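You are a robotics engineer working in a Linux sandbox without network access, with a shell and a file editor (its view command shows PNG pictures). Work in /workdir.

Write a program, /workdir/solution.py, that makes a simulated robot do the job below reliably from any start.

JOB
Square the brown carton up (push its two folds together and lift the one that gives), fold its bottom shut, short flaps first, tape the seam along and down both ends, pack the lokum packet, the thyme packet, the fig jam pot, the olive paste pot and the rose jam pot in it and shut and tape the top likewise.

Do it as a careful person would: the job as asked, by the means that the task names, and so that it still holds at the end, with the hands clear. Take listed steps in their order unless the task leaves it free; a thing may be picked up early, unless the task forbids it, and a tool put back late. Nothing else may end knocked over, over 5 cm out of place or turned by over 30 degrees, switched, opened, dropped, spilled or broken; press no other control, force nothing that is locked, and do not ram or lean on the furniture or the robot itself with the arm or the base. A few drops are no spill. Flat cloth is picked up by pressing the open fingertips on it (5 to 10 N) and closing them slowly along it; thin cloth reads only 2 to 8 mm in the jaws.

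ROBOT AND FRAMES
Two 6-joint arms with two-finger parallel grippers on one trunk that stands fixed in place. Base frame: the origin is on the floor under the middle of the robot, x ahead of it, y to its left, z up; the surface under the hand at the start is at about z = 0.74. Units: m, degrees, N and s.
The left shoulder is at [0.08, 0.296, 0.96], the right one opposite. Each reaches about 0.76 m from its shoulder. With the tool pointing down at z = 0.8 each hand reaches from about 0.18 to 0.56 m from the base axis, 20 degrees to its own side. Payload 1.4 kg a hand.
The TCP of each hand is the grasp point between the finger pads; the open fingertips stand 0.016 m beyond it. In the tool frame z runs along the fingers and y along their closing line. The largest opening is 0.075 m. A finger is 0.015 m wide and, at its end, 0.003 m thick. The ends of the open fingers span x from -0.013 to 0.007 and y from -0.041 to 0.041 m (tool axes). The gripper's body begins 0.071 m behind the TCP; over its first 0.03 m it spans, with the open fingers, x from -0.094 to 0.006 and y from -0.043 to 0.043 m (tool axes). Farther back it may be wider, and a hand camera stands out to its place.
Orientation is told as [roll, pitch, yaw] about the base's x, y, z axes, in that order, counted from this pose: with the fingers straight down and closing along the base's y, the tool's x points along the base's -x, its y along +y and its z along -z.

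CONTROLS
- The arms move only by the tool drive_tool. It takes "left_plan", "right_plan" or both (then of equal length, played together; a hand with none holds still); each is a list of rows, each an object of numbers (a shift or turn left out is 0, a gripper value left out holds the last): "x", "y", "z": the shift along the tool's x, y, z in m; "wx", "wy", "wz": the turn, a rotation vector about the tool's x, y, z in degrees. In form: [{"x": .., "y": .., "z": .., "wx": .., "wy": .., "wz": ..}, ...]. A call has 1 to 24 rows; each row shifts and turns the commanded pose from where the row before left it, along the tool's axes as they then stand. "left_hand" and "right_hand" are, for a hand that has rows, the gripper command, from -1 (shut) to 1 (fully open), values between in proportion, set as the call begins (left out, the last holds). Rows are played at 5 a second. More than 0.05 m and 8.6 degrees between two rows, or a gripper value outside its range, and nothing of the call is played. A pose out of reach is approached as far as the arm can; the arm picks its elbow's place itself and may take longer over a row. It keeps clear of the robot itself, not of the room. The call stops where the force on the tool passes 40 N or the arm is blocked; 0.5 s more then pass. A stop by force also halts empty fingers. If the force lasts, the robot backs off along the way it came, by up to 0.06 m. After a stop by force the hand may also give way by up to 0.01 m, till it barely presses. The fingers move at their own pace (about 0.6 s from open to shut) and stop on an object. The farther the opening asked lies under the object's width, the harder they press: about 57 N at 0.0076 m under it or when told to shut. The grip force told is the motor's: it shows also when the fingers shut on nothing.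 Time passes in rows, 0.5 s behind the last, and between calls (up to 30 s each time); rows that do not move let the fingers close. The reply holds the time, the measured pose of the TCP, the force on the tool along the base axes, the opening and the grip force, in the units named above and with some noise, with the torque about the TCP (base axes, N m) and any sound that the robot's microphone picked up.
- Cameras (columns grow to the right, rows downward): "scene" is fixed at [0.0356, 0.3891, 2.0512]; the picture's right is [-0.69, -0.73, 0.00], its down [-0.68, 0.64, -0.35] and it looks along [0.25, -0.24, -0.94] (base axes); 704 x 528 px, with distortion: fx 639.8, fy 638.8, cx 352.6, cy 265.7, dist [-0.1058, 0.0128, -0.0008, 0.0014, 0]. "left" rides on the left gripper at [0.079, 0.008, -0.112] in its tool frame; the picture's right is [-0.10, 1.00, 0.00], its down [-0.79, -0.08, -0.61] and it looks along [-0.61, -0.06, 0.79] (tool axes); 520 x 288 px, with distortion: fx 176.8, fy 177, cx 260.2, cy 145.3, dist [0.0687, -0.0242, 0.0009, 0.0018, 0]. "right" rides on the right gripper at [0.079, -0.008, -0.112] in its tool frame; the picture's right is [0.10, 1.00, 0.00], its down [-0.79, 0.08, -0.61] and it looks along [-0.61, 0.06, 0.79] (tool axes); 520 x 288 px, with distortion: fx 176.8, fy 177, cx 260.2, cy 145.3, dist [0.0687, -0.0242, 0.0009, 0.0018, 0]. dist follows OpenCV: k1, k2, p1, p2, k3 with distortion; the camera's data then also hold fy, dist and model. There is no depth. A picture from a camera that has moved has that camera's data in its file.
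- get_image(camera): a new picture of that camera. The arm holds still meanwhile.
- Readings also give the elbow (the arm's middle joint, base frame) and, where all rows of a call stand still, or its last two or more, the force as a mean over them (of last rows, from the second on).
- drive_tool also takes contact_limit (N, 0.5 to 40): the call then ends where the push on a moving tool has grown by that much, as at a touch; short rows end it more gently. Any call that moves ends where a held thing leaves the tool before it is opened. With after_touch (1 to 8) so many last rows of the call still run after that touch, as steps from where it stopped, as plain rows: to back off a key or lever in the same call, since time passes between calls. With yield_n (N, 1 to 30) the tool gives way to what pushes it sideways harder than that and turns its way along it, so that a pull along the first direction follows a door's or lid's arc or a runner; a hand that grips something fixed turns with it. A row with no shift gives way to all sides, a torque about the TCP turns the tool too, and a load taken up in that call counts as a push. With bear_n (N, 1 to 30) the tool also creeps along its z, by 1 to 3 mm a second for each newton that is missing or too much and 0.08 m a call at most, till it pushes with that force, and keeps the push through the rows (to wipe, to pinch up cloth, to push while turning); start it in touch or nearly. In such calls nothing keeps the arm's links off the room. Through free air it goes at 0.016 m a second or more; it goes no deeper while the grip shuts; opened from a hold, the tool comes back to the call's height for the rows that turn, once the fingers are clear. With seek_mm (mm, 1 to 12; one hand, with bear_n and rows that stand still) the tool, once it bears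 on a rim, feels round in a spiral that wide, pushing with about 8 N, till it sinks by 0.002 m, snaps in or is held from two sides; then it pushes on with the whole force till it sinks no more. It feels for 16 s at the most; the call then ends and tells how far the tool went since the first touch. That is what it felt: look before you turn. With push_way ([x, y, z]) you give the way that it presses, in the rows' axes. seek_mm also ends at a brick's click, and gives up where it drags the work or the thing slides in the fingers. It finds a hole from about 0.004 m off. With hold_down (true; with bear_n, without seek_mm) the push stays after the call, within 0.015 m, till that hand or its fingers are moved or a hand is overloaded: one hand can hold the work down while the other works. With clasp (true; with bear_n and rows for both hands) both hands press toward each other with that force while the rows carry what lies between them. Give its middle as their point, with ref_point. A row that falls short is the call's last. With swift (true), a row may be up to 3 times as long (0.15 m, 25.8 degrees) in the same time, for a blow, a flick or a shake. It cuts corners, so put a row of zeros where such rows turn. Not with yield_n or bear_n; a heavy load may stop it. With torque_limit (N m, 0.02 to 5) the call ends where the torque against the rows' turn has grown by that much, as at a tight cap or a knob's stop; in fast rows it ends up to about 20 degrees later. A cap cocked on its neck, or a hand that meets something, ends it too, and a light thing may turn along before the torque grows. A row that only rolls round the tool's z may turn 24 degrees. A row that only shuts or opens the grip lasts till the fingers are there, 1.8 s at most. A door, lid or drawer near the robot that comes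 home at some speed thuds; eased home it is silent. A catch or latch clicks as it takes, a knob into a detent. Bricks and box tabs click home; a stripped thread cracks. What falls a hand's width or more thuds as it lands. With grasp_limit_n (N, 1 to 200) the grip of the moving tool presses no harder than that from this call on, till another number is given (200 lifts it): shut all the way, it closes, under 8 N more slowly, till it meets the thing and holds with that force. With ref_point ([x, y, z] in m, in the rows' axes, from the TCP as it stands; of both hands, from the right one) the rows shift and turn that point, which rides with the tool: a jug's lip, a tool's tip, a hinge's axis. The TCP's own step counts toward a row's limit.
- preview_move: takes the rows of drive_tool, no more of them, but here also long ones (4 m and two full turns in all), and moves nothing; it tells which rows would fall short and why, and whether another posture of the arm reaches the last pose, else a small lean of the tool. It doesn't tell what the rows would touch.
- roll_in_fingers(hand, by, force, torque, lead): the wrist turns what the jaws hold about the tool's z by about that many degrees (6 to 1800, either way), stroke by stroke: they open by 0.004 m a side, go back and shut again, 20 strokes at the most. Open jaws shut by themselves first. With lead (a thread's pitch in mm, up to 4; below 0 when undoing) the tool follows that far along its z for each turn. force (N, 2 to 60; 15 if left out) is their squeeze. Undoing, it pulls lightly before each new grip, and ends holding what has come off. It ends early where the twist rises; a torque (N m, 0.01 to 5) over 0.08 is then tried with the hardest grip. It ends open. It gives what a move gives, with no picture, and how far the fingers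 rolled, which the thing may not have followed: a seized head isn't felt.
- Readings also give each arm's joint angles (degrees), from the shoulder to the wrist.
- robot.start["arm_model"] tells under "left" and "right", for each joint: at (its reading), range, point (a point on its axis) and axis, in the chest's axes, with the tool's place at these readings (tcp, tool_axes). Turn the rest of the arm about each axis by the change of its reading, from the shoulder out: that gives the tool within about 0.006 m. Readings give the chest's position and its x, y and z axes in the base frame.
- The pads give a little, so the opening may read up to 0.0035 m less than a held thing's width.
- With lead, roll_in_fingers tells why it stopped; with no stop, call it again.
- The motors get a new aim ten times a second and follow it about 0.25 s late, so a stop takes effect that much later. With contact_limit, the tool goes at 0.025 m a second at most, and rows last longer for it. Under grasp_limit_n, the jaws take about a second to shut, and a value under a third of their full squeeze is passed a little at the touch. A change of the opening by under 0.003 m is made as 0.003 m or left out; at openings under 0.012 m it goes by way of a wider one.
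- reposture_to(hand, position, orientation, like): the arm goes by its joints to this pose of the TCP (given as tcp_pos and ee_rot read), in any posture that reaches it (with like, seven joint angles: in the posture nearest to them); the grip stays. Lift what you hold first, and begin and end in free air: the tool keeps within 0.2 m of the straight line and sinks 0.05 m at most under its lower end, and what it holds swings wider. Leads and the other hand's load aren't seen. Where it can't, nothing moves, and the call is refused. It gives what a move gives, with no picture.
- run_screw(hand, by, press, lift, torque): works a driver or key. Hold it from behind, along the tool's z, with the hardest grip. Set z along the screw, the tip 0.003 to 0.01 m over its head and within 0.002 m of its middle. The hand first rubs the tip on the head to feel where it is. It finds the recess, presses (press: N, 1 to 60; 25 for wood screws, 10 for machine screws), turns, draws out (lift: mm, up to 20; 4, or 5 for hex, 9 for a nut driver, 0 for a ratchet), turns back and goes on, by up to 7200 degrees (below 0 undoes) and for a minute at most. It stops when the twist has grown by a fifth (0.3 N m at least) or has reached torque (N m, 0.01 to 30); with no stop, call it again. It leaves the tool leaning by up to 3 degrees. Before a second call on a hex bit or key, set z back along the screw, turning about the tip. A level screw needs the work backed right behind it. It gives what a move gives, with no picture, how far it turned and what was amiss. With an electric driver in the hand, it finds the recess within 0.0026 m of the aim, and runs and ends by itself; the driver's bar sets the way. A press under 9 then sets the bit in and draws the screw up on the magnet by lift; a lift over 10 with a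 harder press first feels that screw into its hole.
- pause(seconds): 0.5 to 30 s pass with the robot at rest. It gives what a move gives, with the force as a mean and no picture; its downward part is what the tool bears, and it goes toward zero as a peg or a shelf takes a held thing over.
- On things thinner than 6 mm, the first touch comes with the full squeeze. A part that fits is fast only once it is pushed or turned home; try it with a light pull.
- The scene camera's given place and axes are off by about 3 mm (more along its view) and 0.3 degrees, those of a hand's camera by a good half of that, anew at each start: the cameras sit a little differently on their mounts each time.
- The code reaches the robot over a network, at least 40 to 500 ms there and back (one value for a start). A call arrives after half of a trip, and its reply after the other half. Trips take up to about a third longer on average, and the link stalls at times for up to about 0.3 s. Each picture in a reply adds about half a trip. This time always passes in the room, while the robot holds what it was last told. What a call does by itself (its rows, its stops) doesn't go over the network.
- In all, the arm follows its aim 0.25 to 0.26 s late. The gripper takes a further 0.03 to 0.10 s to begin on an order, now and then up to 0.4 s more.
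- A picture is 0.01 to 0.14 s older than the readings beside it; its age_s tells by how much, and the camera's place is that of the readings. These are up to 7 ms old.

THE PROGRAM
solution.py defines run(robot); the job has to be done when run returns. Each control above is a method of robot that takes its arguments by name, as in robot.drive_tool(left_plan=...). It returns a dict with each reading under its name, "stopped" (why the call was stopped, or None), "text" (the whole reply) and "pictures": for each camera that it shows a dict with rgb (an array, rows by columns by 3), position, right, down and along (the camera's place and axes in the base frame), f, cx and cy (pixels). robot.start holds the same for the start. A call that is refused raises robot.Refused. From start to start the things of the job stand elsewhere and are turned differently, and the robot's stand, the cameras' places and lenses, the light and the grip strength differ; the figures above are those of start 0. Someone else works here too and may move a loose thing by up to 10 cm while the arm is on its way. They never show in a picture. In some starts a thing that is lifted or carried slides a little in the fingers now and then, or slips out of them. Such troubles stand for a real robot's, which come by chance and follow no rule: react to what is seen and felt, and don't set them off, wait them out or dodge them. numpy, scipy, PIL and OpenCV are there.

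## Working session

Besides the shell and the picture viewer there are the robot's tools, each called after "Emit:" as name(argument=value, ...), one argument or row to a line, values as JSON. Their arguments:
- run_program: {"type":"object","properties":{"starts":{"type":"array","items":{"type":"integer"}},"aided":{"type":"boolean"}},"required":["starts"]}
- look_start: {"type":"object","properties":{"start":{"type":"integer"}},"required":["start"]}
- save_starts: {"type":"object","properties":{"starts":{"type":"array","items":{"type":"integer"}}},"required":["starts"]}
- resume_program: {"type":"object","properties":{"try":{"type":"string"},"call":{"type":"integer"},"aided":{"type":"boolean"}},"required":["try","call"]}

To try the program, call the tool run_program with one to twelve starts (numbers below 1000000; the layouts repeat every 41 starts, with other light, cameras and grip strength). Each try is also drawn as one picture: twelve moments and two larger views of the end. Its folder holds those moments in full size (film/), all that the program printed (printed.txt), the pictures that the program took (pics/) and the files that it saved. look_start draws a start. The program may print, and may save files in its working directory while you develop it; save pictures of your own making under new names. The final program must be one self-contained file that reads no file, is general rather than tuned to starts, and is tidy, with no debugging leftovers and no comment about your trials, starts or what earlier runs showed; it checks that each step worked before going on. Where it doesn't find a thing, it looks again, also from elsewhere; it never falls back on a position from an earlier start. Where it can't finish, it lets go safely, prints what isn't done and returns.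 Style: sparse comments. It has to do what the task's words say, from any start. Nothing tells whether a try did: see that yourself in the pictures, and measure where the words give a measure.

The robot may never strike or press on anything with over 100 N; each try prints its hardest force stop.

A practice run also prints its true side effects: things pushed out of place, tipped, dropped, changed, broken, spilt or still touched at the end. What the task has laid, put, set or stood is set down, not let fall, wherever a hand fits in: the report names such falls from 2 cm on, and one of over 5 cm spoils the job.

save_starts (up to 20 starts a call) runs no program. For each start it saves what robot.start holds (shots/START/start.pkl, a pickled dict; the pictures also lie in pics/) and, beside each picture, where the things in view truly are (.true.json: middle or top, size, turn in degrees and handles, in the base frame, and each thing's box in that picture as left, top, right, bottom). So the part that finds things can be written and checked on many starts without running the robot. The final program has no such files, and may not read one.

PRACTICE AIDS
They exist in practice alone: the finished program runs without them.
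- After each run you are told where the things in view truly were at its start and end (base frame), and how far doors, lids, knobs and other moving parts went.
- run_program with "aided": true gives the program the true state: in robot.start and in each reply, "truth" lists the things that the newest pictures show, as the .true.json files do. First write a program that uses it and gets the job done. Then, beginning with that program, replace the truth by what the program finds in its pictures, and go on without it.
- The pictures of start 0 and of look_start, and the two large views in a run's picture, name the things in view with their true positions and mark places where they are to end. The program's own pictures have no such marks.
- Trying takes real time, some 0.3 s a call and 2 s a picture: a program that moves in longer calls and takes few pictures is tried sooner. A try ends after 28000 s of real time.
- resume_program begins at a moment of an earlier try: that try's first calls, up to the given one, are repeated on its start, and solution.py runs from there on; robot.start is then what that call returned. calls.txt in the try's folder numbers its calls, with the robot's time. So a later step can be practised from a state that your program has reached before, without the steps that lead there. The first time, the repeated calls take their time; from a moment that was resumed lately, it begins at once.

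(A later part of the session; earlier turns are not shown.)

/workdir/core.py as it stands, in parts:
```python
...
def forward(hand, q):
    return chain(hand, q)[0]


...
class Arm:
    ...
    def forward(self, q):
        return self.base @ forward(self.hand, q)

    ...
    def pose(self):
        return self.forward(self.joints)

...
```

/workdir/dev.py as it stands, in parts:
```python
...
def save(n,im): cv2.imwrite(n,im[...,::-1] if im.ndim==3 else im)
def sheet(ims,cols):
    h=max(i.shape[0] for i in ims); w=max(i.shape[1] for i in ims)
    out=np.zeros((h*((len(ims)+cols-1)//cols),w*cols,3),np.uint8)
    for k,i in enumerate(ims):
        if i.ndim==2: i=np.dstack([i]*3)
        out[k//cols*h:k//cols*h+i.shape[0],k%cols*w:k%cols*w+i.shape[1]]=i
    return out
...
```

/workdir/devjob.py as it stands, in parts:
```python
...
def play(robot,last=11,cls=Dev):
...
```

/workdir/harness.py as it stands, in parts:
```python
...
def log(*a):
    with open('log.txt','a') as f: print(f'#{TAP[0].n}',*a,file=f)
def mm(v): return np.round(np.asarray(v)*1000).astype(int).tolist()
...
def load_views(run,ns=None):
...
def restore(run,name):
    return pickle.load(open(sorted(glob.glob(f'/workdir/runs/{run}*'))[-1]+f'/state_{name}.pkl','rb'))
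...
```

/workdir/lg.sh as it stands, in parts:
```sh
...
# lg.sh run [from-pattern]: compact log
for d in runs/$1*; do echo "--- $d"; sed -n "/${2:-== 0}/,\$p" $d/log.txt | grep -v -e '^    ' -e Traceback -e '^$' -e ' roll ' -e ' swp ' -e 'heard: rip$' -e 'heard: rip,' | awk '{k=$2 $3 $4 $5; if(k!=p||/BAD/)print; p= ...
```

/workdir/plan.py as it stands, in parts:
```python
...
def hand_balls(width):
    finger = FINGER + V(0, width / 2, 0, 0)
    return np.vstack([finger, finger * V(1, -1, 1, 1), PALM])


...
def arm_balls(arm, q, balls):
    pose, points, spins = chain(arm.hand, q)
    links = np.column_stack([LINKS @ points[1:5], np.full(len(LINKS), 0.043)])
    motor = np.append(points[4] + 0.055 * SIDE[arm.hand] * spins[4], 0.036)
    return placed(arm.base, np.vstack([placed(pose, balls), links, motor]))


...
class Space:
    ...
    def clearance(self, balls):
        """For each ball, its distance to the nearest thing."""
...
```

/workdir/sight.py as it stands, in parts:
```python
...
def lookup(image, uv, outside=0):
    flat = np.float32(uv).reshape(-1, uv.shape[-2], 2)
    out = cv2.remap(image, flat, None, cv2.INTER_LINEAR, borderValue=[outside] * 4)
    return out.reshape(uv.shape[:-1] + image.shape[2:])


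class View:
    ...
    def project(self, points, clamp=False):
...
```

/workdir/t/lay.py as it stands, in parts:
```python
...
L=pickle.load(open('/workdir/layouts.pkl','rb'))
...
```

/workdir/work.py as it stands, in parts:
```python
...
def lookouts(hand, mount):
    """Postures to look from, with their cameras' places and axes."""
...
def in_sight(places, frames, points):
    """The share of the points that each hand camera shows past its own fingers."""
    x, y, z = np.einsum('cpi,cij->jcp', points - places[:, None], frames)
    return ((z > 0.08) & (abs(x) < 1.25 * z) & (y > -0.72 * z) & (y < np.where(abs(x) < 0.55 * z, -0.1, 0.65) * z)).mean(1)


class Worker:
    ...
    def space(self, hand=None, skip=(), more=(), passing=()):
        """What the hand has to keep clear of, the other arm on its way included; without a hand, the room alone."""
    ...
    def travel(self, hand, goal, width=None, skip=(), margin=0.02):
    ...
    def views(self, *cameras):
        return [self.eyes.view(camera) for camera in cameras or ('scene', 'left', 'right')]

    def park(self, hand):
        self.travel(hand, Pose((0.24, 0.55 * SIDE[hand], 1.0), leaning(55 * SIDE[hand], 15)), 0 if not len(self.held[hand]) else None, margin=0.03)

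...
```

View /workdir/runs/069_start34/film.png

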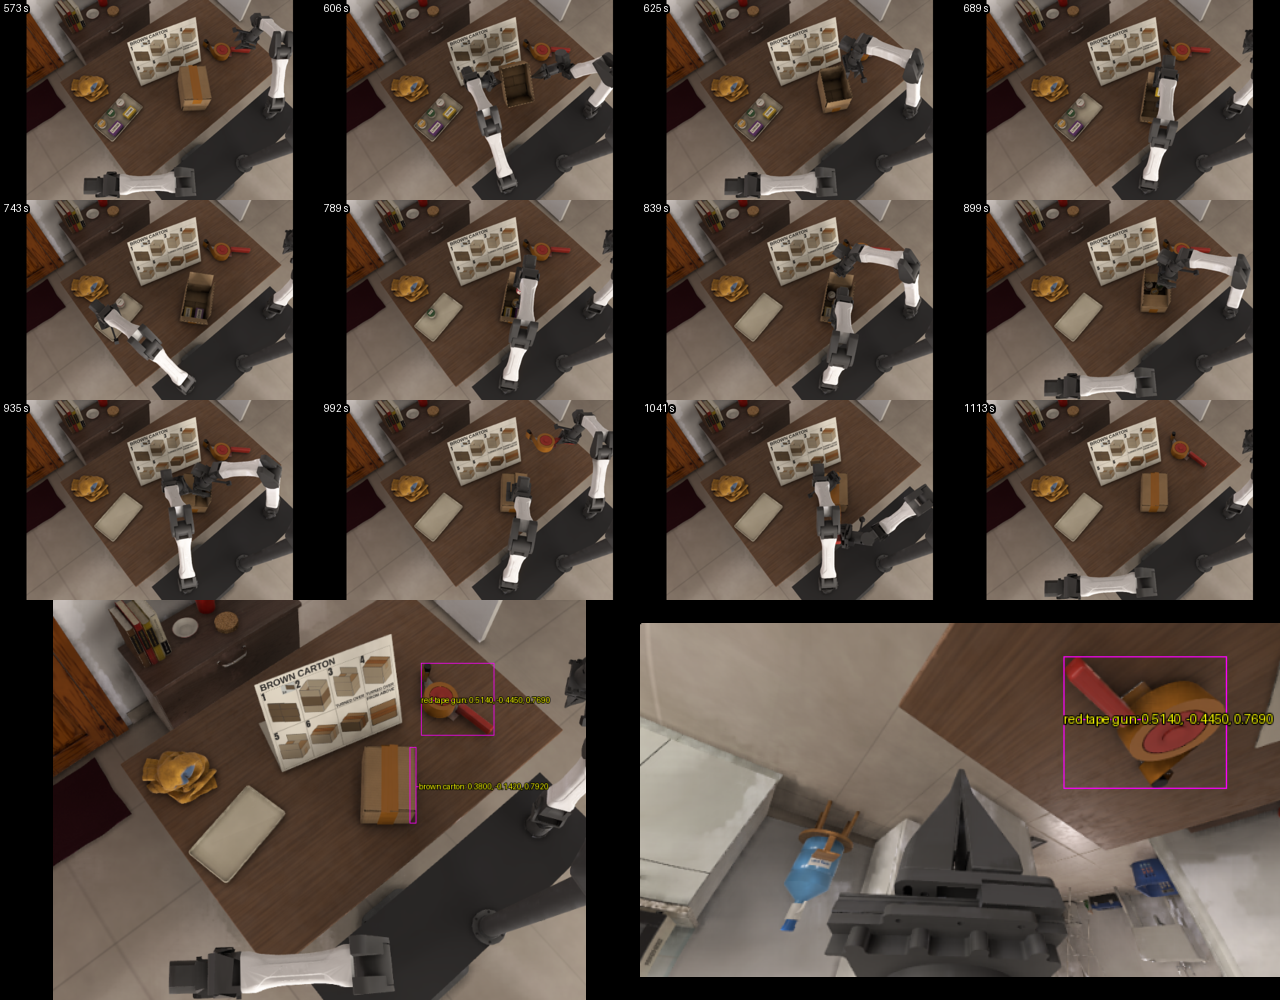

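```bash
cd /workdir; python - <<'EOF'
import sys; sys.path.insert(0,'/workdir')
from harness import *
from dev import save,sheet
job=restore('069_start34','10')[0]
face=job.things['leaflet'][0][0]
out=[]
def rect(v,pose,hx,hy,s=2200):
    g=np.stack(np.meshgrid(np.arange(hy,-hy,-1/s),np.arange(hx,-hx,-1/s),[0.]),-1)[:,:,0][...,[1,0,2]]
    uv=v.project(pose@g); return lookup(v.rgb,uv)
V61=load_views('061_start34') if os.path.exists('runs/061_start34/pics') else []
best=[]
for r in ('058_start34','057_start34','069_start34'):
    try: vs=load_views(r)
    except Exception as e: print(r,e); continue
    for v in vs:
        if v.camera=='scene': continue
        uv=v.project(face@np.array([[x,y,0] for x in(-.15,.15) for y in(-.2,.2)]))
        if (uv>-40).all() and (uv[:,0]<560).all() and (uv[:,1]<330).all(): best.append((cv2.contourArea(cv2.convexHull(np.float32(uv)))*lookup(v.free,v.project(face@np.array([[[x,y,0] for x in np.linspace(-.14,.14,9) for y in np.linspace(-.2,.2,9)]]))).mean()**3,r,v))
best.sort(key=lambda b:-b[0]); print([(round(b[0]),b[1],b[2].n) for b in best[:4]])
save('v/a.png',sheet([(255*(rect(b[2],face,.152,.212,1700)/255.)**.7).astype(np.uint8) for b in best[:2]],2))
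EOF
```

```text
[(22058, '057_start34', 27), (21857, '058_start34', 27), (21563, '057_start34', 19), (21295, '058_start34', 19)]
```

View /workdir/v/a.png

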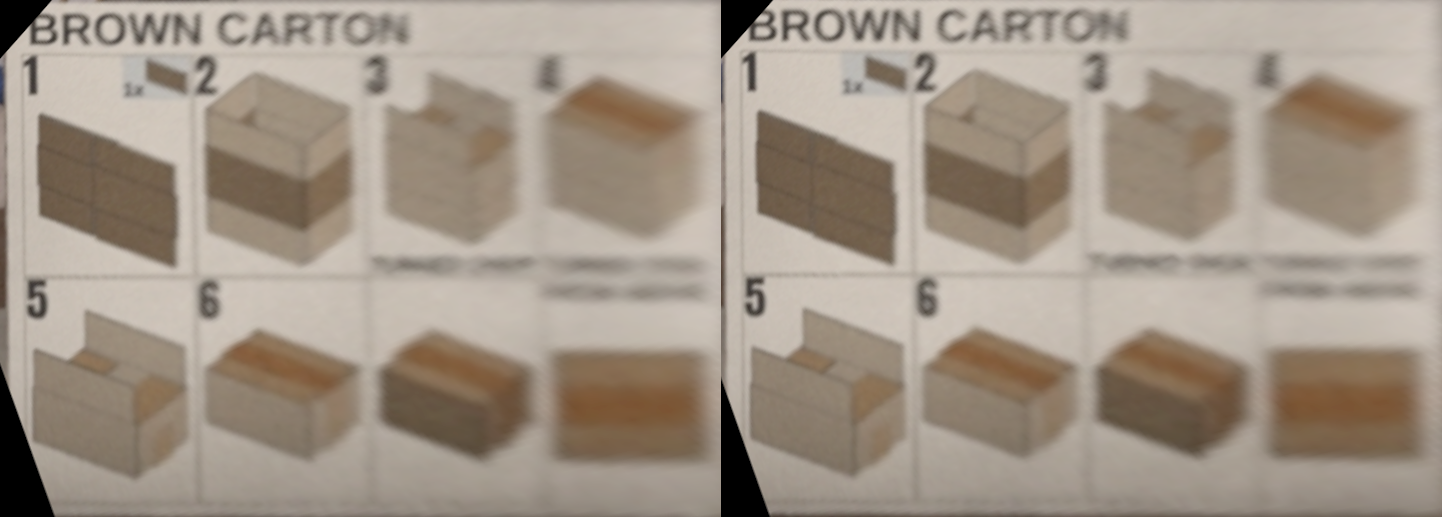

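```bash
cd /workdir; python - <<'EOF'
import sys; sys.path.insert(0,'/workdir')
from harness import *
from dev import save,sheet
job=restore('069_start34','10')[0]
face=job.things['leaflet'][0][0]
def grid(cx,cy,hx,hy,s): return np.stack(np.meshgrid(cy+np.arange(hy,-hy,-1/s),cx+np.arange(hx,-hx,-1/s),[0.]),-1)[:,:,0][...,[1,0,2]]
vs=[]
for r in ('058_start34','069_start34','063_start34','061_start34','059_start34'):
    try: vs+=load_views(r)
    except Exception as e: print(r,e)
ims=[]
for cy in (.15,.05,-.052):
    G=face@grid(-.075,cy,.055,.052,100); best=[]
    for v in vs:
        uv=v.project(G)
        if lookup(v.free,uv).min()>.9 and (v.camera!='scene'):
            t=lookup(v.tone,uv)[...,1]
            if (t<.4).mean()>.45: best.append((cv2.contourArea(cv2.convexHull(np.float32(uv.reshape(-1,2)))),v))
    best.sort(key=lambda b:-b[0])
    for a,v in best[:2]: ims.append((255*(lookup(v.rgb,v.project(face@grid(-.075,cy,.055,.052,3000)))/255.)**.7).astype(np.uint8))
save('v/a.png',sheet(ims[::2]+ims[1::2],3))
EOF
```

```text
(no output)
```

View /workdir/v/a.png

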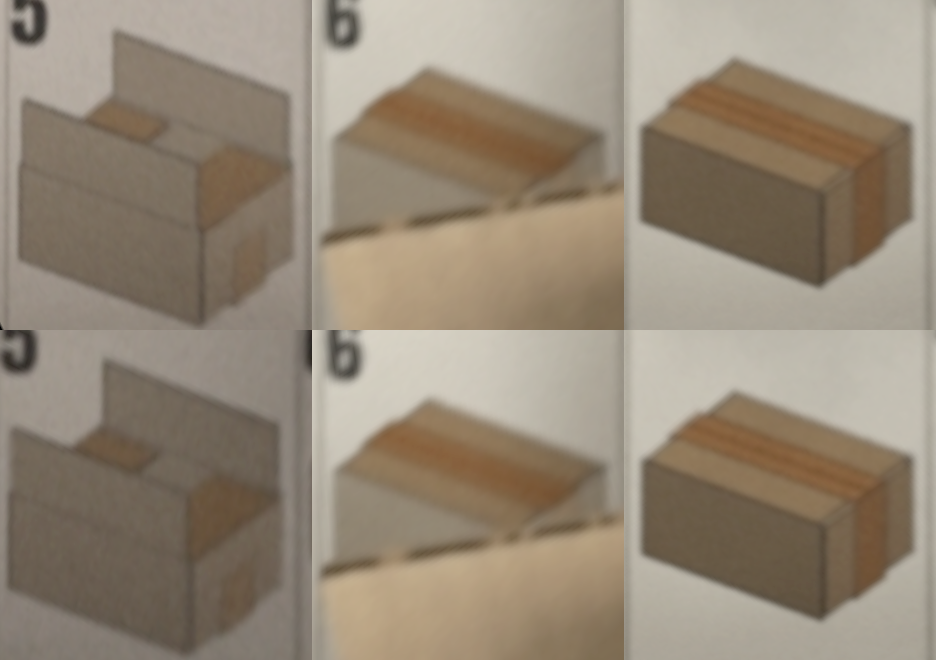

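```bash
cd /workdir; cat > t/x1.py <<'EOF'
from devjob import *
class XX(Dev):
    def put_back(s):
        F=s.carton.frame
        for hand,end in (('left',1),('right',-1),('right',1)):
            P=F@np.array([[x,end*.104,z] for x in(-.07,0,.07) for z in(0,.05,.105)])
            joints,places,frames=s.lookouts[hand]; arm=s.arms[hand]; sp=s.space(hand)
            w=places-P.mean(0); d=np.linalg.norm(w,axis=1); sc=in_sight(places,frames,P)+end*(w@F.R[:,1])/d-3*d
            k=next(k for k in np.argsort(-sc) if sp.clearance(arm_balls(arm,joints[k],hand_balls(0))).min()>.025)
            log('view',hand,end,sc[k],mm(F.inv()@places[k])); s.travel(hand,arm.forward(joints[k]),0); s.views(hand,'scene'); s.park(hand)
EOF
cat > solution.py <<'EOF'
import sys; sys.path.insert(0,'/workdir'); sys.path.insert(0,'/workdir/t')
from x1 import *
def run(robot):
    play(robot,11,XX)
EOF
grep -n -E '^#31[0-9]' runs/065_start34/log.txt | cut -c1-100
```

```text
5:#311 see hold_flaps o(430 -79 55.0) 87 90,95,90,90 err [-4, 1] [-0. -1.]  
6:#316 note gun wall 7.0 -114.6 roller [2, -115, 113] off [-3, 0, 2] o(430 -79 55.1) 87 90,94,90,90
7:#317   TXT heard: rip
8:#317 roll [-115, 123] [-1, -114, 122] [0, 1] [5. 0.] 1
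9:#318   TXT heard: rip
10:#318 roll [-115, 142] [-2, -114, 136] [0, 4] [5. 0.] 1
11:#319 roll [-115, 154] [-2, -114, 151] [0, 5] [5. 0.] 0
```

Emit:
resume_program(
  try="069_start34",
  call=715,
  aided=true,
)

```text
start 34: the program ran to its end; ended at 1112 s after 14 calls; force stops 0; side effects: none; picture: runs/070_start34/film.png
truly, at the start (base frame, m): brown carton middle [0.444, -0.048, 0.742], turned -100.0 degrees; lokum packet middle [0.545, 0.395, 0.759], turned -77.0 degrees; brown carton inside top [0.4, -0.04, 0.813], turned -100.0 degrees; thyme packet middle [0.571, 0.278, 0.761], turned -77.0 degrees; fig jam pot middle [0.614, 0.441, 0.765], turned -77.0 degrees; olive paste pot middle [0.632, 0.363, 0.765], turned -77.0 degrees; rose jam pot middle [0.649, 0.285, 0.765], turned -77.0 degrees; brown carton left bottom flap middle [0.368, -0.004, 0.748], turned to 0.0 degrees (shut 90.0, open 0.0); brown carton front bottom flap middle [0.359, -0.033, 0.742], turned to 0.0 degrees (shut 90.0, open 0.0); brown carton back bottom flap middle [0.334, -0.171, 0.751], turned to 0.0 degrees (shut 90.0, open 0.0); brown carton left wall middle [0.449, -0.019, 0.748], turned to 2.0 degrees (shut 90.0, open 0.0); brown carton back wall middle [0.419, -0.186, 0.751], turned to 178.0 degrees (shut 90.0, open 0.0); brown carton left top flap middle [0.53, -0.033, 0.748], turned to 0.0 degrees (shut 90.0, open 0.0); brown carton front top flap middle [0.529, -0.063, 0.742], turned to 0.0 degrees (shut 90.0, open 0.0); brown carton back top flap middle [0.504, -0.201, 0.751], turned to 0.0 degrees (shut 90.0, open 0.0)
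truly, at the end (base frame, m): brown carton middle [0.38, -0.142, 0.792], turned 138.0 degrees; red tape gun middle [0.513, -0.464, 0.769], turned 47.0 degrees
truly, parts that move: brown carton left bottom flap turns from 90 (shut) to 0 (open) degrees: 0 at the start, 0 to 90.3 on the way, 89.7 at the end; brown carton front bottom flap turns from 90 (shut) to 0 (open) degrees: 0 at the start, 0 to 90.3 on the way, 90 at the end; brown carton back bottom flap turns from 90 (shut) to 0 (open) degrees: 0 at the start, 0 to 90.4 on the way, 90 at the end; brown carton left wall turns from 90 (shut) to 0 (open) degrees: 2 at the start, 2 to 87.2 on the way, 87.2 at the end; brown carton back wall turns from 90 (shut) to 0 (open) degrees: 178 at the start, 92.8 to 178 on the way, 92.8 at the end; brown carton left top flap turns from 90 (shut) to 0 (open) degrees: 0 at the start, -70.4 to 125.7 on the way, 90 at the end; brown carton front top flap turns from 90 (shut) to 0 (open) degrees: 0 at the start, 0 to 90.3 on the way, 90.3 at the end; brown carton back top flap turns from 90 (shut) to 0 (open) degrees: 0 at the start, -0.5 to 90.6 on the way, 90.3 at the end
```

```bash
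cd /workdir; cat runs/070*/log.txt; python - <<'EOF'
import sys; sys.path.insert(0,'/workdir')
from harness import *
from dev import save,sheet
job=restore('069_start34','10')[0]; F=job.carton.frame
vs=[v for v in load_views('070') if v.camera!='scene']; ims=[]
for v,end in zip(vs,(1,-1,1)):
    g=np.stack(np.meshgrid(np.arange(-.085,.085,1/2800),[end*.1035],np.arange(.12,-.015,-1/2800),indexing='ij'),-1)[:,0].transpose(1,0,2)
    ims.append((255*(lookup(v.rgb,v.project(F@g))/255.)**.7).astype(np.uint8))
save('v/a.png',sheet(ims+[cv2.resize((255*(v.rgb[::-1,::-1]/255.)**.7).astype(np.uint8),(476,264)) for v in vs],3))
EOF
```

```text
#715 view left 1 1.1497563020160442 [28, 284, 146]
#719 view right -1 0.5368477796049985 [17, -182, 120]
#725 view right 1 0.9355311194683785 [23, 238, 228]
```

View /workdir/v/a.png

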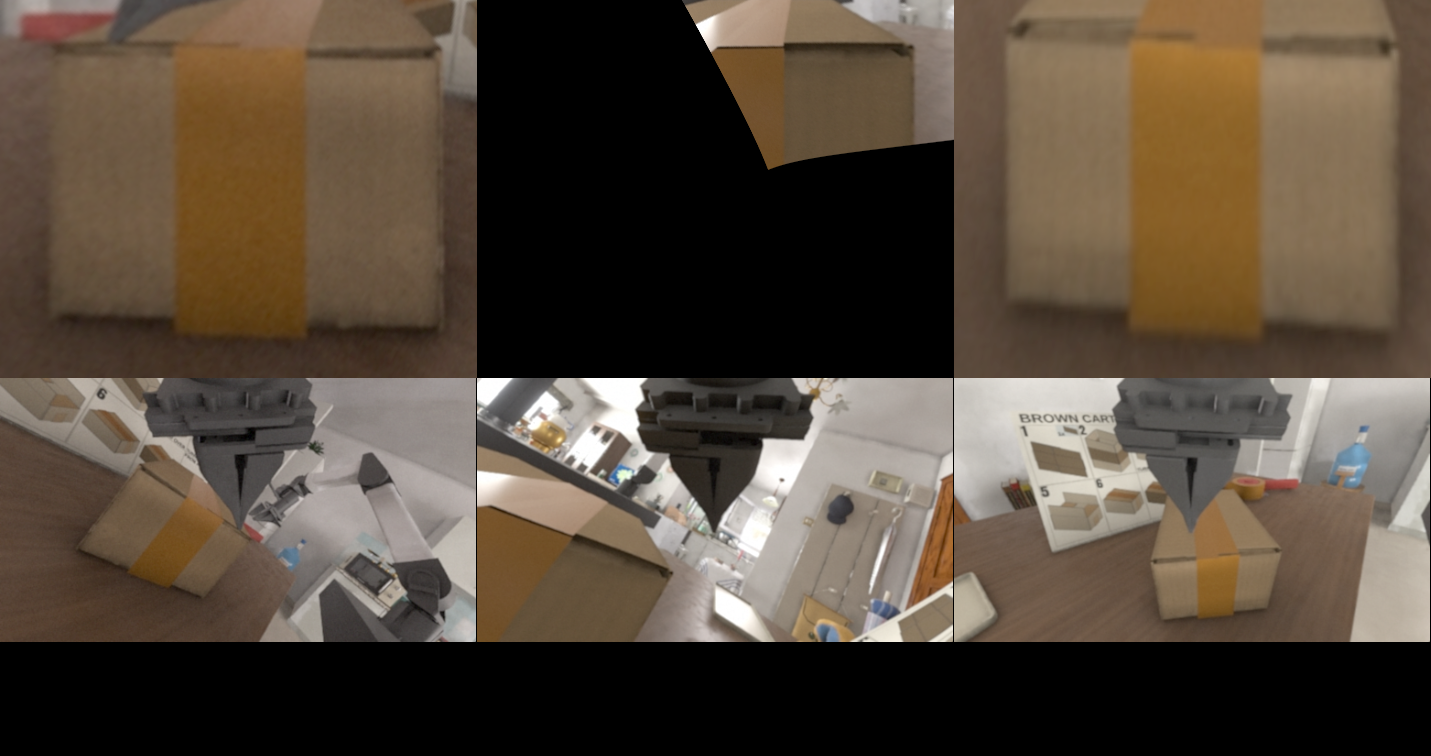

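```bash
cd /workdir
cat > solution.py <<'EOF'
import sys; sys.path.insert(0,'/workdir')
from devjob import *
def run(robot):
    play(robot)
EOF
cat > lq.sh <<'EOF'
#!/bin/bash
# lq.sh run [tail]: only what went wrong, then the last lines
for d in runs/$1*; do echo "--- $d $(grep -E '==' $d/log.txt | awk '{printf "%s:%s ",$3,substr($1,2)}') $(grep -E '==' $d/log.txt | tail -1 | cut -d' ' -f4-)"
grep -E 'BAD|STOP|REFUSED|TXT|choose|RETRY' $d/log.txt | grep -v -E 'heard: (rip|snap)(, (rip|snap))*$' | sed 's/err \[/[/; s/  */ /g' | cut -c1-${W:-130} | head -${N:-12}
if grep -q -E 'EXC|GAVE' $d/log.txt; then echo ...; grep -v -e '^    ' -e Traceback -e '^$' -e ' roll ' -e 'harness.py' -e 'devjob.py' -e 'heard: rip$' $d/log.txt | tail -${2:-8} | sed 's/err \[/[/; s/  */ /g; s/ File "\/workdir\// /; s/", line / /' | cut -c1-${W:-130}; fi; done
EOF
chmod +x lq.sh; python - <<'EOF'
import sys; sys.path.insert(0,'/workdir'); sys.path.insert(0,'/workdir/t')
import lay, numpy as np
for i in range(40):
    l=lay.L[i]; print(i,*[f"{k[0]}({v[0]:.2f},{v[1]:.2f},{v[2]:.0f})" for k,v in l.items() if k in('leaflet','gun')],'f%.2f'%l['table'][0],end=' | ' if i%2==0 else '\n')
EOF
```

```text
0 l(0.58,-0.06,-5) g(0.42,-0.46,18) f0.17 | 1 l(0.75,-0.25,-15) g(0.79,0.31,258) f0.15
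2 l(0.67,-0.23,-3) g(0.56,-0.60,10) f0.26 | 3 l(0.72,-0.26,-4) g(0.55,-0.59,12) f0.31
4 l(0.55,-0.07,1) g(0.24,-0.46,174) f0.17 | 5 l(0.66,-0.08,0) g(0.56,-0.44,4) f0.27
6 l(0.56,-0.14,1) g(0.43,-0.55,348) f0.17 | 7 l(0.66,-0.03,-5) g(0.56,-0.45,18) f0.27
8 l(0.62,-0.10,8) g(0.70,0.34,252) f0.42 | 9 l(0.60,-0.17,5) g(0.45,-0.52,24) f0.19
10 l(0.70,-0.23,4) g(0.56,-0.53,-7) f0.27 | 11 l(0.65,-0.03,-5) g(0.94,0.52,-20) f0.17
12 l(0.69,-0.26,2) g(0.61,-0.58,12) f0.31 | 13 l(0.63,-0.31,5) g(0.51,-0.65,18) f0.22
14 l(0.76,-0.27,3) g(0.94,0.23,240) f0.32 | 15 l(0.72,-0.26,-1) g(0.57,-0.60,18) f0.27
16 l(0.66,-0.28,-4) g(0.46,-0.60,4) f0.22 | 17 l(0.69,-0.16,2) g(0.50,-0.48,0) f0.49
18 l(0.56,-0.24,8) g(0.44,-0.56,361) f0.16 | 19 l(0.70,-0.30,2) g(0.53,-0.66,17) f0.27
20 l(0.52,0.65,12) g(0.61,0.23,78) f0.05 | 21 l(0.55,-0.26,-3) g(0.45,-0.59,18) f0.16
22 l(0.65,-0.10,12) g(0.54,-0.41,5) f0.27 | 23 l(0.76,-0.20,-18) g(0.56,-0.59,19) f0.32
24 l(0.68,-0.21,-10) g(0.56,-0.57,10) f0.26 | 25 l(0.67,-0.26,17) g(0.48,-0.55,-1) f0.21
26 l(0.66,-0.18,5) g(0.48,-0.50,-4) f0.21 | 27 l(0.69,-0.08,6) g(0.95,0.40,245) f0.27
28 l(0.75,-0.11,-6) g(0.55,-0.51,7) f0.31 | 29 l(0.64,-0.19,-0) g(0.48,-0.51,6) f0.21
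30 l(0.59,-0.23,-3) g(0.51,-0.55,4) f0.21 | 31 l(0.67,-0.11,-8) g(0.52,-0.52,46) f0.27
32 l(0.68,-0.29,12) g(0.53,-0.65,29) f0.27 | 33 l(0.60,-0.29,-7) g(0.28,-0.69,183) f0.21
34 l(0.63,-0.08,-14) g(0.52,-0.43,7) f0.22 | 35 l(0.70,-0.21,-7) g(0.55,-0.55,113) f0.27
36 l(0.68,-0.14,2) g(0.53,-0.51,8) f0.27 | 37 l(0.62,-0.08,-7) g(0.46,-0.43,10) f0.22
38 l(0.63,-0.14,5) g(0.36,-0.50,6) f0.44 | 39 l(0.67,-0.18,21) g(0.50,-0.53,0) f0.21
```

Emit:
run_program(
  starts=[7,13,22,4],
  aided=true,
)

```text
start 7: the program ran to its end; ended at 342 s after 198 calls; force stops 0; side effects: none; picture: runs/071_start7/film.png
truly, at the start (base frame, m): brown carton middle [0.494, -0.031, 0.742], turned -129.0 degrees; lokum packet middle [0.555, 0.394, 0.759], turned -168.0 degrees; brown carton inside top [0.459, -0.003, 0.813], turned -129.0 degrees; thyme packet middle [0.437, 0.37, 0.761], turned -168.0 degrees; fig jam pot middle [0.6, 0.324, 0.765], turned -168.0 degrees; olive paste pot middle [0.521, 0.308, 0.765], turned -168.0 degrees; rose jam pot middle [0.443, 0.292, 0.765], turned -168.0 degrees; brown carton back bottom flap middle [0.338, -0.085, 0.751], turned to 0.0 degrees (shut 90.0, open 0.0); brown carton right bottom flap middle [0.322, -0.111, 0.744], turned to -0.0 degrees (shut 90.0, open 0.0); brown carton back wall middle [0.405, -0.14, 0.751], turned to 178.0 degrees (shut 90.0, open 0.0); brown carton front bottom flap middle [0.427, 0.023, 0.742], turned to 0.0 degrees (shut 90.0, open 0.0); brown carton left bottom flap middle [0.449, 0.044, 0.748], turned to 0.0 degrees (shut 90.0, open 0.0); brown carton left wall middle [0.513, -0.008, 0.748], turned to 2.0 degrees (shut 90.0, open 0.0); brown carton back top flap middle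 [0.472, -0.194, 0.751], turned to 0.0 degrees (shut 90.0, open 0.0); brown carton front top flap middle [0.561, -0.086, 0.742], turned to 0.0 degrees (shut 90.0, open 0.0); brown carton left top flap middle [0.577, -0.06, 0.748], turned to 0.0 degrees (shut 90.0, open 0.0)
truly, at the end (base frame, m): brown carton middle [0.339, -0.128, 0.861], turned -73.0 degrees; lokum packet middle [0.555, 0.394, 0.759], turned -168.0 degrees; brown carton inside top [0.407, -0.106, 0.906], turned -73.0 degrees; thyme packet middle [0.437, 0.37, 0.761], turned -168.0 degrees; fig jam pot middle [0.6, 0.324, 0.765], turned -168.0 degrees; olive paste pot middle [0.521, 0.308, 0.765], turned -168.0 degrees; rose jam pot middle [0.443, 0.292, 0.765], turned -168.0 degrees; brown carton front bottom flap middle [0.338, -0.128, 0.948], turned to -1.4 degrees (shut 90.0, open 0.0); brown carton right bottom flap middle [0.429, -0.173, 0.912], turned to 84.4 degrees (shut 90.0, open 0.0); brown carton left bottom flap middle [0.387, -0.046, 0.904], turned to 97.0 degrees (shut 90.0, open 0.0); brown carton back bottom flap middle [0.478, -0.091, 0.948], turned to -0.3 degrees (shut 90.0, open 0.0); brown carton right wall middle [0.438, -0.207, 0.861], turned to 87.2 degrees (shut 90.0, open 0.0); brown carton left wall middle [0.379, -0.012, 0.861], turned to 87.2 degrees (shut 90.0, open 0.0); brown carton back wall middle [0.478, -0.092, 0.861], turned to 92.8 degrees (shut 90.0, open 0.0); brown carton front top flap middle [0.339, -0.128, 0.775], turned to -0.5 degrees (shut 90.0, open 0.0); brown carton right top flap middle [0.438, -0.207, 0.779], turned to 0.0 degrees (shut 90.0, open 0.0)
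truly, parts that move: brown carton back bottom flap turns from 90 (shut) to 0 (open) degrees: 0 at the start, -2.6 to 2.4 on the way, -0.3 at the end; brown carton right bottom flap turns from 90 (shut) to 0 (open) degrees: -0 at the start, -0 to 139.7 on the way, 84.4 at the end; brown carton back wall turns from 90 (shut) to 0 (open) degrees: 178 at the start, 64.8 to 178 on the way, 92.8 at the end; brown carton front bottom flap turns from 90 (shut) to 0 (open) degrees: 0 at the start, -3.2 to 0.2 on the way, -1.4 at the end; brown carton left bottom flap turns from 90 (shut) to 0 (open) degrees: 0 at the start, 0 to 147 on the way, 97 at the end; brown carton left wall turns from 90 (shut) to 0 (open) degrees: 2 at the start, 2 to 115.2 on the way, 87.2 at the end; brown carton back top flap turns from 90 (shut) to 0 (open) degrees: 0 at the start, 0 to 0.9 on the way, 0.9 at the end; brown carton front top flap turns from 90 (shut) to 0 (open) degrees: 0 at the start, -0.6 to 1.5 on the way, -0.5 at the end
EXC Trouble('the right hand cannot get there')

start 13: the program ran to its end; ended at 582 s after 354 calls; force stops 0; side effects: w gifts was pushed out of place; picture: runs/071_start13/film.png
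truly, at the start (base frame, m): brown carton middle [0.45, -0.255, 0.742], turned -116.0 degrees; lokum packet middle [0.43, 0.178, 0.759], turned -75.0 degrees; brown carton inside top [0.41, -0.235, 0.813], turned -116.0 degrees; thyme packet middle [0.462, 0.062, 0.761], turned -75.0 degrees; fig jam pot middle [0.498, 0.227, 0.765], turned -75.0 degrees; olive paste pot middle [0.519, 0.15, 0.765], turned -75.0 degrees; rose jam pot middle [0.54, 0.073, 0.765], turned -75.0 degrees; brown carton left bottom flap middle [0.39, -0.191, 0.748], turned to 0.0 degrees (shut 90.0, open 0.0); brown carton front bottom flap middle [0.373, -0.217, 0.742], turned to 0.0 degrees (shut 90.0, open 0.0); brown carton back bottom flap middle [0.311, -0.342, 0.751], turned to 0.0 degrees (shut 90.0, open 0.0); brown carton left wall middle [0.464, -0.228, 0.748], turned to 2.0 degrees (shut 90.0, open 0.0); brown carton back wall middle [0.389, -0.38, 0.751], turned to 178.0 degrees (shut 90.0, open 0.0); brown carton left top flap middle [0.538, -0.264, 0.748], turned to 0.0 degrees (shut 90.0, open 0.0); brown carton front top flap middle [0.528, -0.293, 0.742], turned to 0.0 degrees (shut 90.0, open 0.0); brown carton back top flap middle [0.467, -0.418, 0.751], turned to 0.0 degrees (shut 90.0, open 0.0); carton leaflet middle [0.714, -0.3, 0.873], turned -85.0 degrees
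truly, at the end (base frame, m): brown carton middle [0.407, -0.102, 0.861], turned -30.0 degrees; lokum packet middle [0.413, 0.152, 0.759], turned -4.0 degrees; brown carton inside top [0.443, -0.04, 0.906], turned -30.0 degrees; thyme packet middle [0.536, 0.143, 0.761], turned -3.0 degrees; fig jam pot middle [0.389, 0.232, 0.765], turned -4.0 degrees; rose jam pot middle [0.548, 0.219, 0.765], turned -4.0 degrees; brown carton back bottom flap middle [0.471, -0.006, 0.933], turned to 53.3 degrees (shut 90.0, open 0.0); brown carton front bottom flap middle [0.408, -0.1, 0.948], turned to 2.2 degrees (shut 90.0, open 0.0); brown carton left bottom flap middle [0.388, -0.009, 0.906], turned to 93.9 degrees (shut 90.0, open 0.0); brown carton right bottom flap middle [0.504, -0.074, 0.905], turned to 95.8 degrees (shut 90.0, open 0.0); brown carton back wall middle [0.485, 0.019, 0.861], turned to 92.8 degrees (shut 90.0, open 0.0); brown carton left wall middle [0.358, 0.01, 0.861], turned to 87.2 degrees (shut 90.0, open 0.0); brown carton right wall middle [0.534, -0.093, 0.861], turned to 87.2 degrees (shut 90.0, open 0.0); brown carton back top flap middle [0.484, 0.017, 0.775], turned to 3.5 degrees (shut 90.0, open 0.0); brown carton front top flap middle [0.407, -0.102, 0.775], turned to -0.7 degrees (shut 90.0, open 0.0); brown carton left top flap middle [0.358, 0.01, 0.779], turned to 0.0 degrees (shut 90.0, open 0.0)
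truly, parts that move: brown carton left bottom flap turns from 90 (shut) to 0 (open) degrees: 0 at the start, 0 to 140.3 on the way, 93.9 at the end; brown carton front bottom flap turns from 90 (shut) to 0 (open) degrees: 0 at the start, -2.9 to 14.8 on the way, 2.2 at the end; brown carton back bottom flap turns from 90 (shut) to 0 (open) degrees: 0 at the start, -2.5 to 90.6 on the way, 53.3 at the end; brown carton left wall turns from 90 (shut) to 0 (open) degrees: 2 at the start, 2 to 114.1 on the way, 87.2 at the end; brown carton back wall turns from 90 (shut) to 0 (open) degrees: 178 at the start, 65.9 to 178 on the way, 92.8 at the end; brown carton left top flap turns from 90 (shut) to 0 (open) degrees: 0 at the start, 0 to 0 on the way, 0 at the end; brown carton front top flap turns from 90 (shut) to 0 (open) degrees: 0 at the start, -0.7 to 2.5 on the way, -0.7 at the end; brown carton back top flap turns from 90 (shut) to 0 (open) degrees: 0 at the start, 0 to 9.7 on the way, 3.5 at the end
EXC Trouble('the long flaps do not fold')

start 22: the program ran to its end; ended at 517 s after 336 calls; force stops 0; side effects: w gifts was pushed out of place; picture: runs/071_start22/film.png
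truly, at the start (base frame, m): brown carton middle [0.495, -0.075, 0.742], turned -78.0 degrees; lokum packet middle [0.679, 0.345, 0.759], turned 169.0 degrees; brown carton inside top [0.451, -0.084, 0.813], turned -78.0 degrees; thyme packet middle [0.561, 0.368, 0.761], turned 169.0 degrees; fig jam pot middle [0.693, 0.262, 0.765], turned 169.0 degrees; olive paste pot middle [0.614, 0.278, 0.765], turned 169.0 degrees; rose jam pot middle [0.536, 0.293, 0.765], turned 169.0 degrees; brown carton left bottom flap middle [0.408, -0.063, 0.748], turned to 0.0 degrees (shut 90.0, open 0.0); brown carton front bottom flap middle [0.41, -0.093, 0.742], turned to 0.0 degrees (shut 90.0, open 0.0); brown carton left wall middle [0.488, -0.045, 0.748], turned to 2.0 degrees (shut 90.0, open 0.0); brown carton back bottom flap middle [0.44, -0.23, 0.751], turned to 0.0 degrees (shut 90.0, open 0.0); brown carton left top flap middle [0.569, -0.028, 0.748], turned to 0.0 degrees (shut 90.0, open 0.0); brown carton back wall middle [0.524, -0.212, 0.751], turned to 178.0 degrees (shut 90.0, open 0.0); brown carton front top flap middle [0.579, -0.057, 0.742], turned to 0.0 degrees (shut 90.0, open 0.0); brown carton back top flap middle [0.608, -0.193, 0.751], turned to 0.0 degrees (shut 90.0, open 0.0)
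truly, at the end (base frame, m): brown carton middle [0.415, -0.106, 0.861], turned -28.0 degrees; lokum packet middle [0.589, 0.386, 0.759], turned -106.0 degrees; brown carton inside top [0.449, -0.043, 0.906], turned -28.0 degrees; thyme packet middle [0.557, 0.27, 0.761], turned -105.0 degrees; fig jam pot middle [0.672, 0.393, 0.765], turned -106.0 degrees; brown carton back bottom flap middle [0.475, -0.007, 0.933], turned to 53.3 degrees (shut 90.0, open 0.0); brown carton front bottom flap middle [0.416, -0.105, 0.948], turned to 1.5 degrees (shut 90.0, open 0.0); brown carton left bottom flap middle [0.392, -0.015, 0.906], turned to 92.9 degrees (shut 90.0, open 0.0); brown carton right bottom flap middle [0.511, -0.074, 0.906], turned to 93.8 degrees (shut 90.0, open 0.0); brown carton back wall middle [0.488, 0.018, 0.861], turned to 92.8 degrees (shut 90.0, open 0.0); brown carton left wall middle [0.362, 0.004, 0.861], turned to 87.2 degrees (shut 90.0, open 0.0); brown carton right wall middle [0.542, -0.092, 0.861], turned to 87.2 degrees (shut 90.0, open 0.0); brown carton back top flap middle [0.487, 0.015, 0.775], turned to 4.9 degrees (shut 90.0, open 0.0); brown carton front top flap middle [0.415, -0.106, 0.775], turned to 0.2 degrees (shut 90.0, open 0.0); brown carton left top flap middle [0.362, 0.004, 0.779], turned to 0.0 degrees (shut 90.0, open 0.0); brown carton right top flap middle [0.542, -0.092, 0.779], turned to -0.0 degrees (shut 90.0, open 0.0)
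truly, parts that move: brown carton left bottom flap turns from 90 (shut) to 0 (open) degrees: 0 at the start, 0 to 145.3 on the way, 92.9 at the end; brown carton front bottom flap turns from 90 (shut) to 0 (open) degrees: 0 at the start, -3.1 to 14.5 on the way, 1.5 at the end; brown carton left wall turns from 90 (shut) to 0 (open) degrees: 2 at the start, 2 to 116.1 on the way, 87.2 at the end; brown carton back bottom flap turns from 90 (shut) to 0 (open) degrees: 0 at the start, -2.3 to 90.6 on the way, 53.3 at the end; brown carton left top flap turns from 90 (shut) to 0 (open) degrees: 0 at the start, 0 to 0 on the way, 0 at the end; brown carton back wall turns from 90 (shut) to 0 (open) degrees: 178 at the start, 63.9 to 178 on the way, 92.8 at the end; brown carton front top flap turns from 90 (shut) to 0 (open) degrees: 0 at the start, -0.7 to 2.7 on the way, 0.2 at the end; brown carton back top flap turns from 90 (shut) to 0 (open) degrees: 0 at the start, 0 to 14.3 on the way, 4.9 at the end
EXC Trouble('the long flaps do not fold')

start 4: the program ran to its end; ended at 574 s after 325 calls; force stops 0; side effects: none; picture: runs/071_start4/film.png
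truly, at the start (base frame, m): brown carton middle [0.388, -0.052, 0.742], turned -106.0 degrees; lokum packet middle [0.401, 0.393, 0.759], turned -75.0 degrees; brown carton inside top [0.345, -0.039, 0.813], turned -106.0 degrees; thyme packet middle [0.432, 0.277, 0.761], turned -75.0 degrees; fig jam pot middle [0.469, 0.442, 0.765], turned -75.0 degrees; olive paste pot middle [0.489, 0.365, 0.765], turned -75.0 degrees; rose jam pot middle [0.51, 0.288, 0.765], turned -75.0 degrees; brown carton left bottom flap middle [0.317, 0.0, 0.748], turned to 0.0 degrees (shut 90.0, open 0.0); brown carton front bottom flap middle [0.305, -0.027, 0.742], turned to 0.0 degrees (shut 90.0, open 0.0); brown carton left wall middle [0.397, -0.023, 0.748], turned to 2.0 degrees (shut 90.0, open 0.0); brown carton back bottom flap middle [0.266, -0.162, 0.751], turned to 0.0 degrees (shut 90.0, open 0.0); brown carton right bottom flap middle [0.261, -0.192, 0.744], turned to -0.0 degrees (shut 90.0, open 0.0); brown carton back wall middle [0.349, -0.186, 0.751], turned to 178.0 degrees (shut 90.0, open 0.0); brown carton left top flap middle [0.476, -0.046, 0.748], turned to 0.0 degrees (shut 90.0, open 0.0); brown carton front top flap middle [0.471, -0.076, 0.742], turned to 0.0 degrees (shut 90.0, open 0.0); brown carton right wall middle [0.34, -0.215, 0.744], turned to 2.0 degrees (shut 90.0, open 0.0)
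truly, at the end (base frame, m): brown carton middle [0.377, -0.133, 0.861], turned -34.0 degrees; thyme packet middle [0.432, 0.277, 0.761], turned -75.0 degrees; brown carton front bottom flap middle [0.378, -0.132, 0.948], turned to 1.5 degrees (shut 90.0, open 0.0); brown carton back bottom flap middle [0.448, -0.041, 0.933], turned to 53.2 degrees (shut 90.0, open 0.0); brown carton left bottom flap middle [0.365, -0.039, 0.909], turned to 89.1 degrees (shut 90.0, open 0.0); brown carton right bottom flap middle [0.476, -0.111, 0.908], turned to 89.6 degrees (shut 90.0, open 0.0); brown carton back wall middle [0.464, -0.018, 0.861], turned to 92.8 degrees (shut 90.0, open 0.0); brown carton left wall middle [0.337, -0.018, 0.861], turned to 87.2 degrees (shut 90.0, open 0.0); brown carton right wall middle [0.505, -0.133, 0.861], turned to 87.2 degrees (shut 90.0, open 0.0); brown carton back top flap middle [0.462, -0.021, 0.775], turned to 5.2 degrees (shut 90.0, open 0.0); brown carton front top flap middle [0.377, -0.133, 0.775], turned to -0.2 degrees (shut 90.0, open 0.0); brown carton left top flap middle [0.337, -0.018, 0.779], turned to -0.1 degrees (shut 90.0, open 0.0); brown carton right top flap middle [0.504, -0.133, 0.779], turned to 1.5 degrees (shut 90.0, open 0.0); carton leaflet middle [0.645, -0.074, 0.873], turned -90.0 degrees; red tape gun middle [0.413, -0.438, 0.769], turned -4.0 degrees; cream gift tray middle [0.457, 0.341, 0.746], turned -75.0 degrees
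truly, parts that move: brown carton left bottom flap turns from 90 (shut) to 0 (open) degrees: 0 at the start, 0 to 147.6 on the way, 89.1 at the end; brown carton front bottom flap turns from 90 (shut) to 0 (open) degrees: 0 at the start, -3.6 to 13.9 on the way, 1.5 at the end; brown carton left wall turns from 90 (shut) to 0 (open) degrees: 2 at the start, 2 to 117.3 on the way, 87.2 at the end; brown carton back bottom flap turns from 90 (shut) to 0 (open) degrees: 0 at the start, -2.6 to 90.6 on the way, 53.2 at the end; brown carton right bottom flap turns from 90 (shut) to 0 (open) degrees: -0 at the start, -0 to 139 on the way, 89.6 at the end; brown carton back wall turns from 90 (shut) to 0 (open) degrees: 178 at the start, 62.7 to 178 on the way, 92.8 at the end; brown carton left top flap turns from 90 (shut) to 0 (open) degrees: 0 at the start, -0.3 to 0 on the way, -0.1 at the end; brown carton front top flap turns from 90 (shut) to 0 (open) degrees: 0 at the start, -0.6 to 2.6 on the way, -0.2 at the end
EXC Trouble('the long flaps do not fold')
```

```bash
cd /workdir; ./lq.sh 071
```

```text
--- runs/071_start13 0:61 1:84 2:181 3:236  t=417 cpu=26 real=532
#208 see fold_short o(407 -121 0.2) 87 -3,101,0,0 [5, -5] [-0. 1.] BAD o(412 -126 0.2) 88 -5,87,3,1 
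#233 see fold_short o(409 -120 0.6) 87 -3,84,0,94 [5, -3] [-0. 1.] BAD o(413 -124 0.5) 88 -4,98,4,98 
#292 see take_flap o(408 -91 36.9) 87 -1,84,0,93 [5, -4] [ 0. -0.] BAD o(413 -95 37.3) 87 -1,102,3,94 
#354 see fold_longs o(446 -41 59.7) 87 2,96,53,94 [-26, -49] [-1. -2.] BAD o(420 -90 58.9) 85 50,92,42,96 
...
#346 swp 78 r[-5,0,-2][2,0,-2] l[3,2,-22][-2,-2,-10] gap 59
#347 swp 88 r[-7,1,-4][1,0,-3] l[4,2,-23][-2,-3,-10] gap 55
#348 swp 88 r[-4,0,-5][2,0,-3] l[2,1,-25][-3,-4,-10] gap 48
#349 note crease front o(447 -40 59.5) 87 6,96,90,94 0
#354 see fold_longs o(446 -41 59.7) 87 2,96,53,94 [-26, -49] [-1. -2.] BAD o(420 -90 58.9) 85 50,92,42,96 
 steps.py 270, in shut
 steps.py 255, in fold_longs
core.Trouble: the long flaps do not fold
--- runs/071_start22 0:59 1:78 2:158 3:213  t=361 cpu=26 real=483
#59 loc lokum (679 345 169.0) err (-10 9 -79.0) BAD 
#185 see fold_short o(410 -130 -0.1) 87 -3,100,-1,0 [2, 7] [0. 5.] BAD o(412 -123 0.4) 92 -6,84,3,-5 
#210 see fold_short o(411 -130 0.3) 87 -3,83,-1,96 [1, 4] [-0. 1.] BAD o(413 -126 -0.0) 88 -5,102,2,96 
#336 see fold_longs o(452 -44 62.1) 87 2,94,53,93 [-31, -38] [-4. -0.] BAD o(421 -82 58.3) 87 53,99,55,90 
...
#328 swp 78 r[-6,1,-7][0,0,0] l[0,1,-25][-4,-6,-10] gap 48
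#329 swp 88 r[-6,1,0][-1,0,0] l[0,0,-24][-3,-6,-10] gap 49
#330 swp 88 r[-6,1,-1][0,0,-1] l[0,0,-24][-3,-6,-10] gap 46
#331 note crease front o(451 -45 62.0) 87 2,94,90,93 0
#336 see fold_longs o(452 -44 62.1) 87 2,94,53,93 [-31, -38] [-4. -0.] BAD o(421 -82 58.3) 87 53,99,55,90 
 steps.py 270, in shut
 steps.py 255, in fold_longs
core.Trouble: the long flaps do not fold
--- runs/071_start4 0:61 1:61 2:148 3:204  t=394 cpu=25 real=496
#58 loc lokum (401 393 -75.0) err (-19 -6 19.0) BAD 
#95 TXT left hand out of reach, approached as far as the arm can: row 5 (row 5: the arm would meet the robot's body; short by 0.01
#112 TXT left hand out of reach, approached as far as the arm can: row 6 (row 6: the arm would meet the robot's body; short by 0.0
#148 see stand_up o(411 -85 -0.5) 54 -0,0,1,0 [-13, -9] [ 3. 11.] BAD o(398 -94 2.6) 65 -8,1,-3,-4 
#176 see fold_short o(409 -133 -0.4) 87 -2,98,-0,0 [1, 6] [ 1. -0.] BAD o(410 -127 0.3) 87 -5,84,3,0 
#201 see fold_short o(413 -133 -0.8) 87 -4,84,-0,92 [1, 8] [ 1. -1.] BAD o(414 -125 0.1) 86 -5,99,5,94 
#325 see fold_longs o(421 -75 55.6) 87 2,90,53,89 [-4, 0] [0. 0.] BAD o(417 -76 56.1) 88 50,99,54,95 
...
#317 swp 78 r[2,0,-3][3,1,-3] l[1,0,-18][-3,-2,-10] gap 53
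#318 swp 88 r[1,0,3][1,1,-2] l[1,0,-19][-2,-2,-10] gap 56
#319 swp 88 r[0,1,3][1,1,-3] l[0,0,-19][-2,-2,-10] gap 55
#320 note crease front o(436 -54 55.4) 87 2,95,90,93 10
#325 see fold_longs o(421 -75 55.6) 87 2,90,53,89 [-4, 0] [0. 0.] BAD o(417 -76 56.1) 88 50,99,54,95 
 steps.py 270, in shut
 steps.py 255, in fold_longs
core.Trouble: the long flaps do not fold
--- runs/071_start7 0:59 1:59 2:123 3:179  t=314 cpu=24 real=417
#59 loc thyme (437 370 -168.0) err (-36 10 58.0) BAD 
#123 see stand_up o(399 -80 -0.1) 56 -0,1,1,0 [0, -4] [0. 7.] BAD o(399 -85 0.3) 63 -2,6,3,-1 
#198 choose (0.04, 20, -1) [(6, 117, 20), (18, 117, 20), (12, 115, 20), (0, 115, 20)] [18. 17. 80. 84. 69. 78.]
...
#186 see take_flap o(408 -123 0.7) 87 -1,84,-0,97 [8, -3] [-0. -1.] 
#198 see shift o(408 -110 17.1) 87 -1,84,-0,97 [8, -3] [-0. -1.] 
#198 choose (0.04, 20, -1) [(6, 117, 20), (18, 117, 20), (12, 115, 20), (0, 115, 20)] [18. 17. 80. 84. 69. 78.]
 steps.py 269, in shut
 steps.py 171, in shift
 steps.py 139, in take_flap
 work.py 98, in approach
core.Trouble: the right hand cannot get there
```

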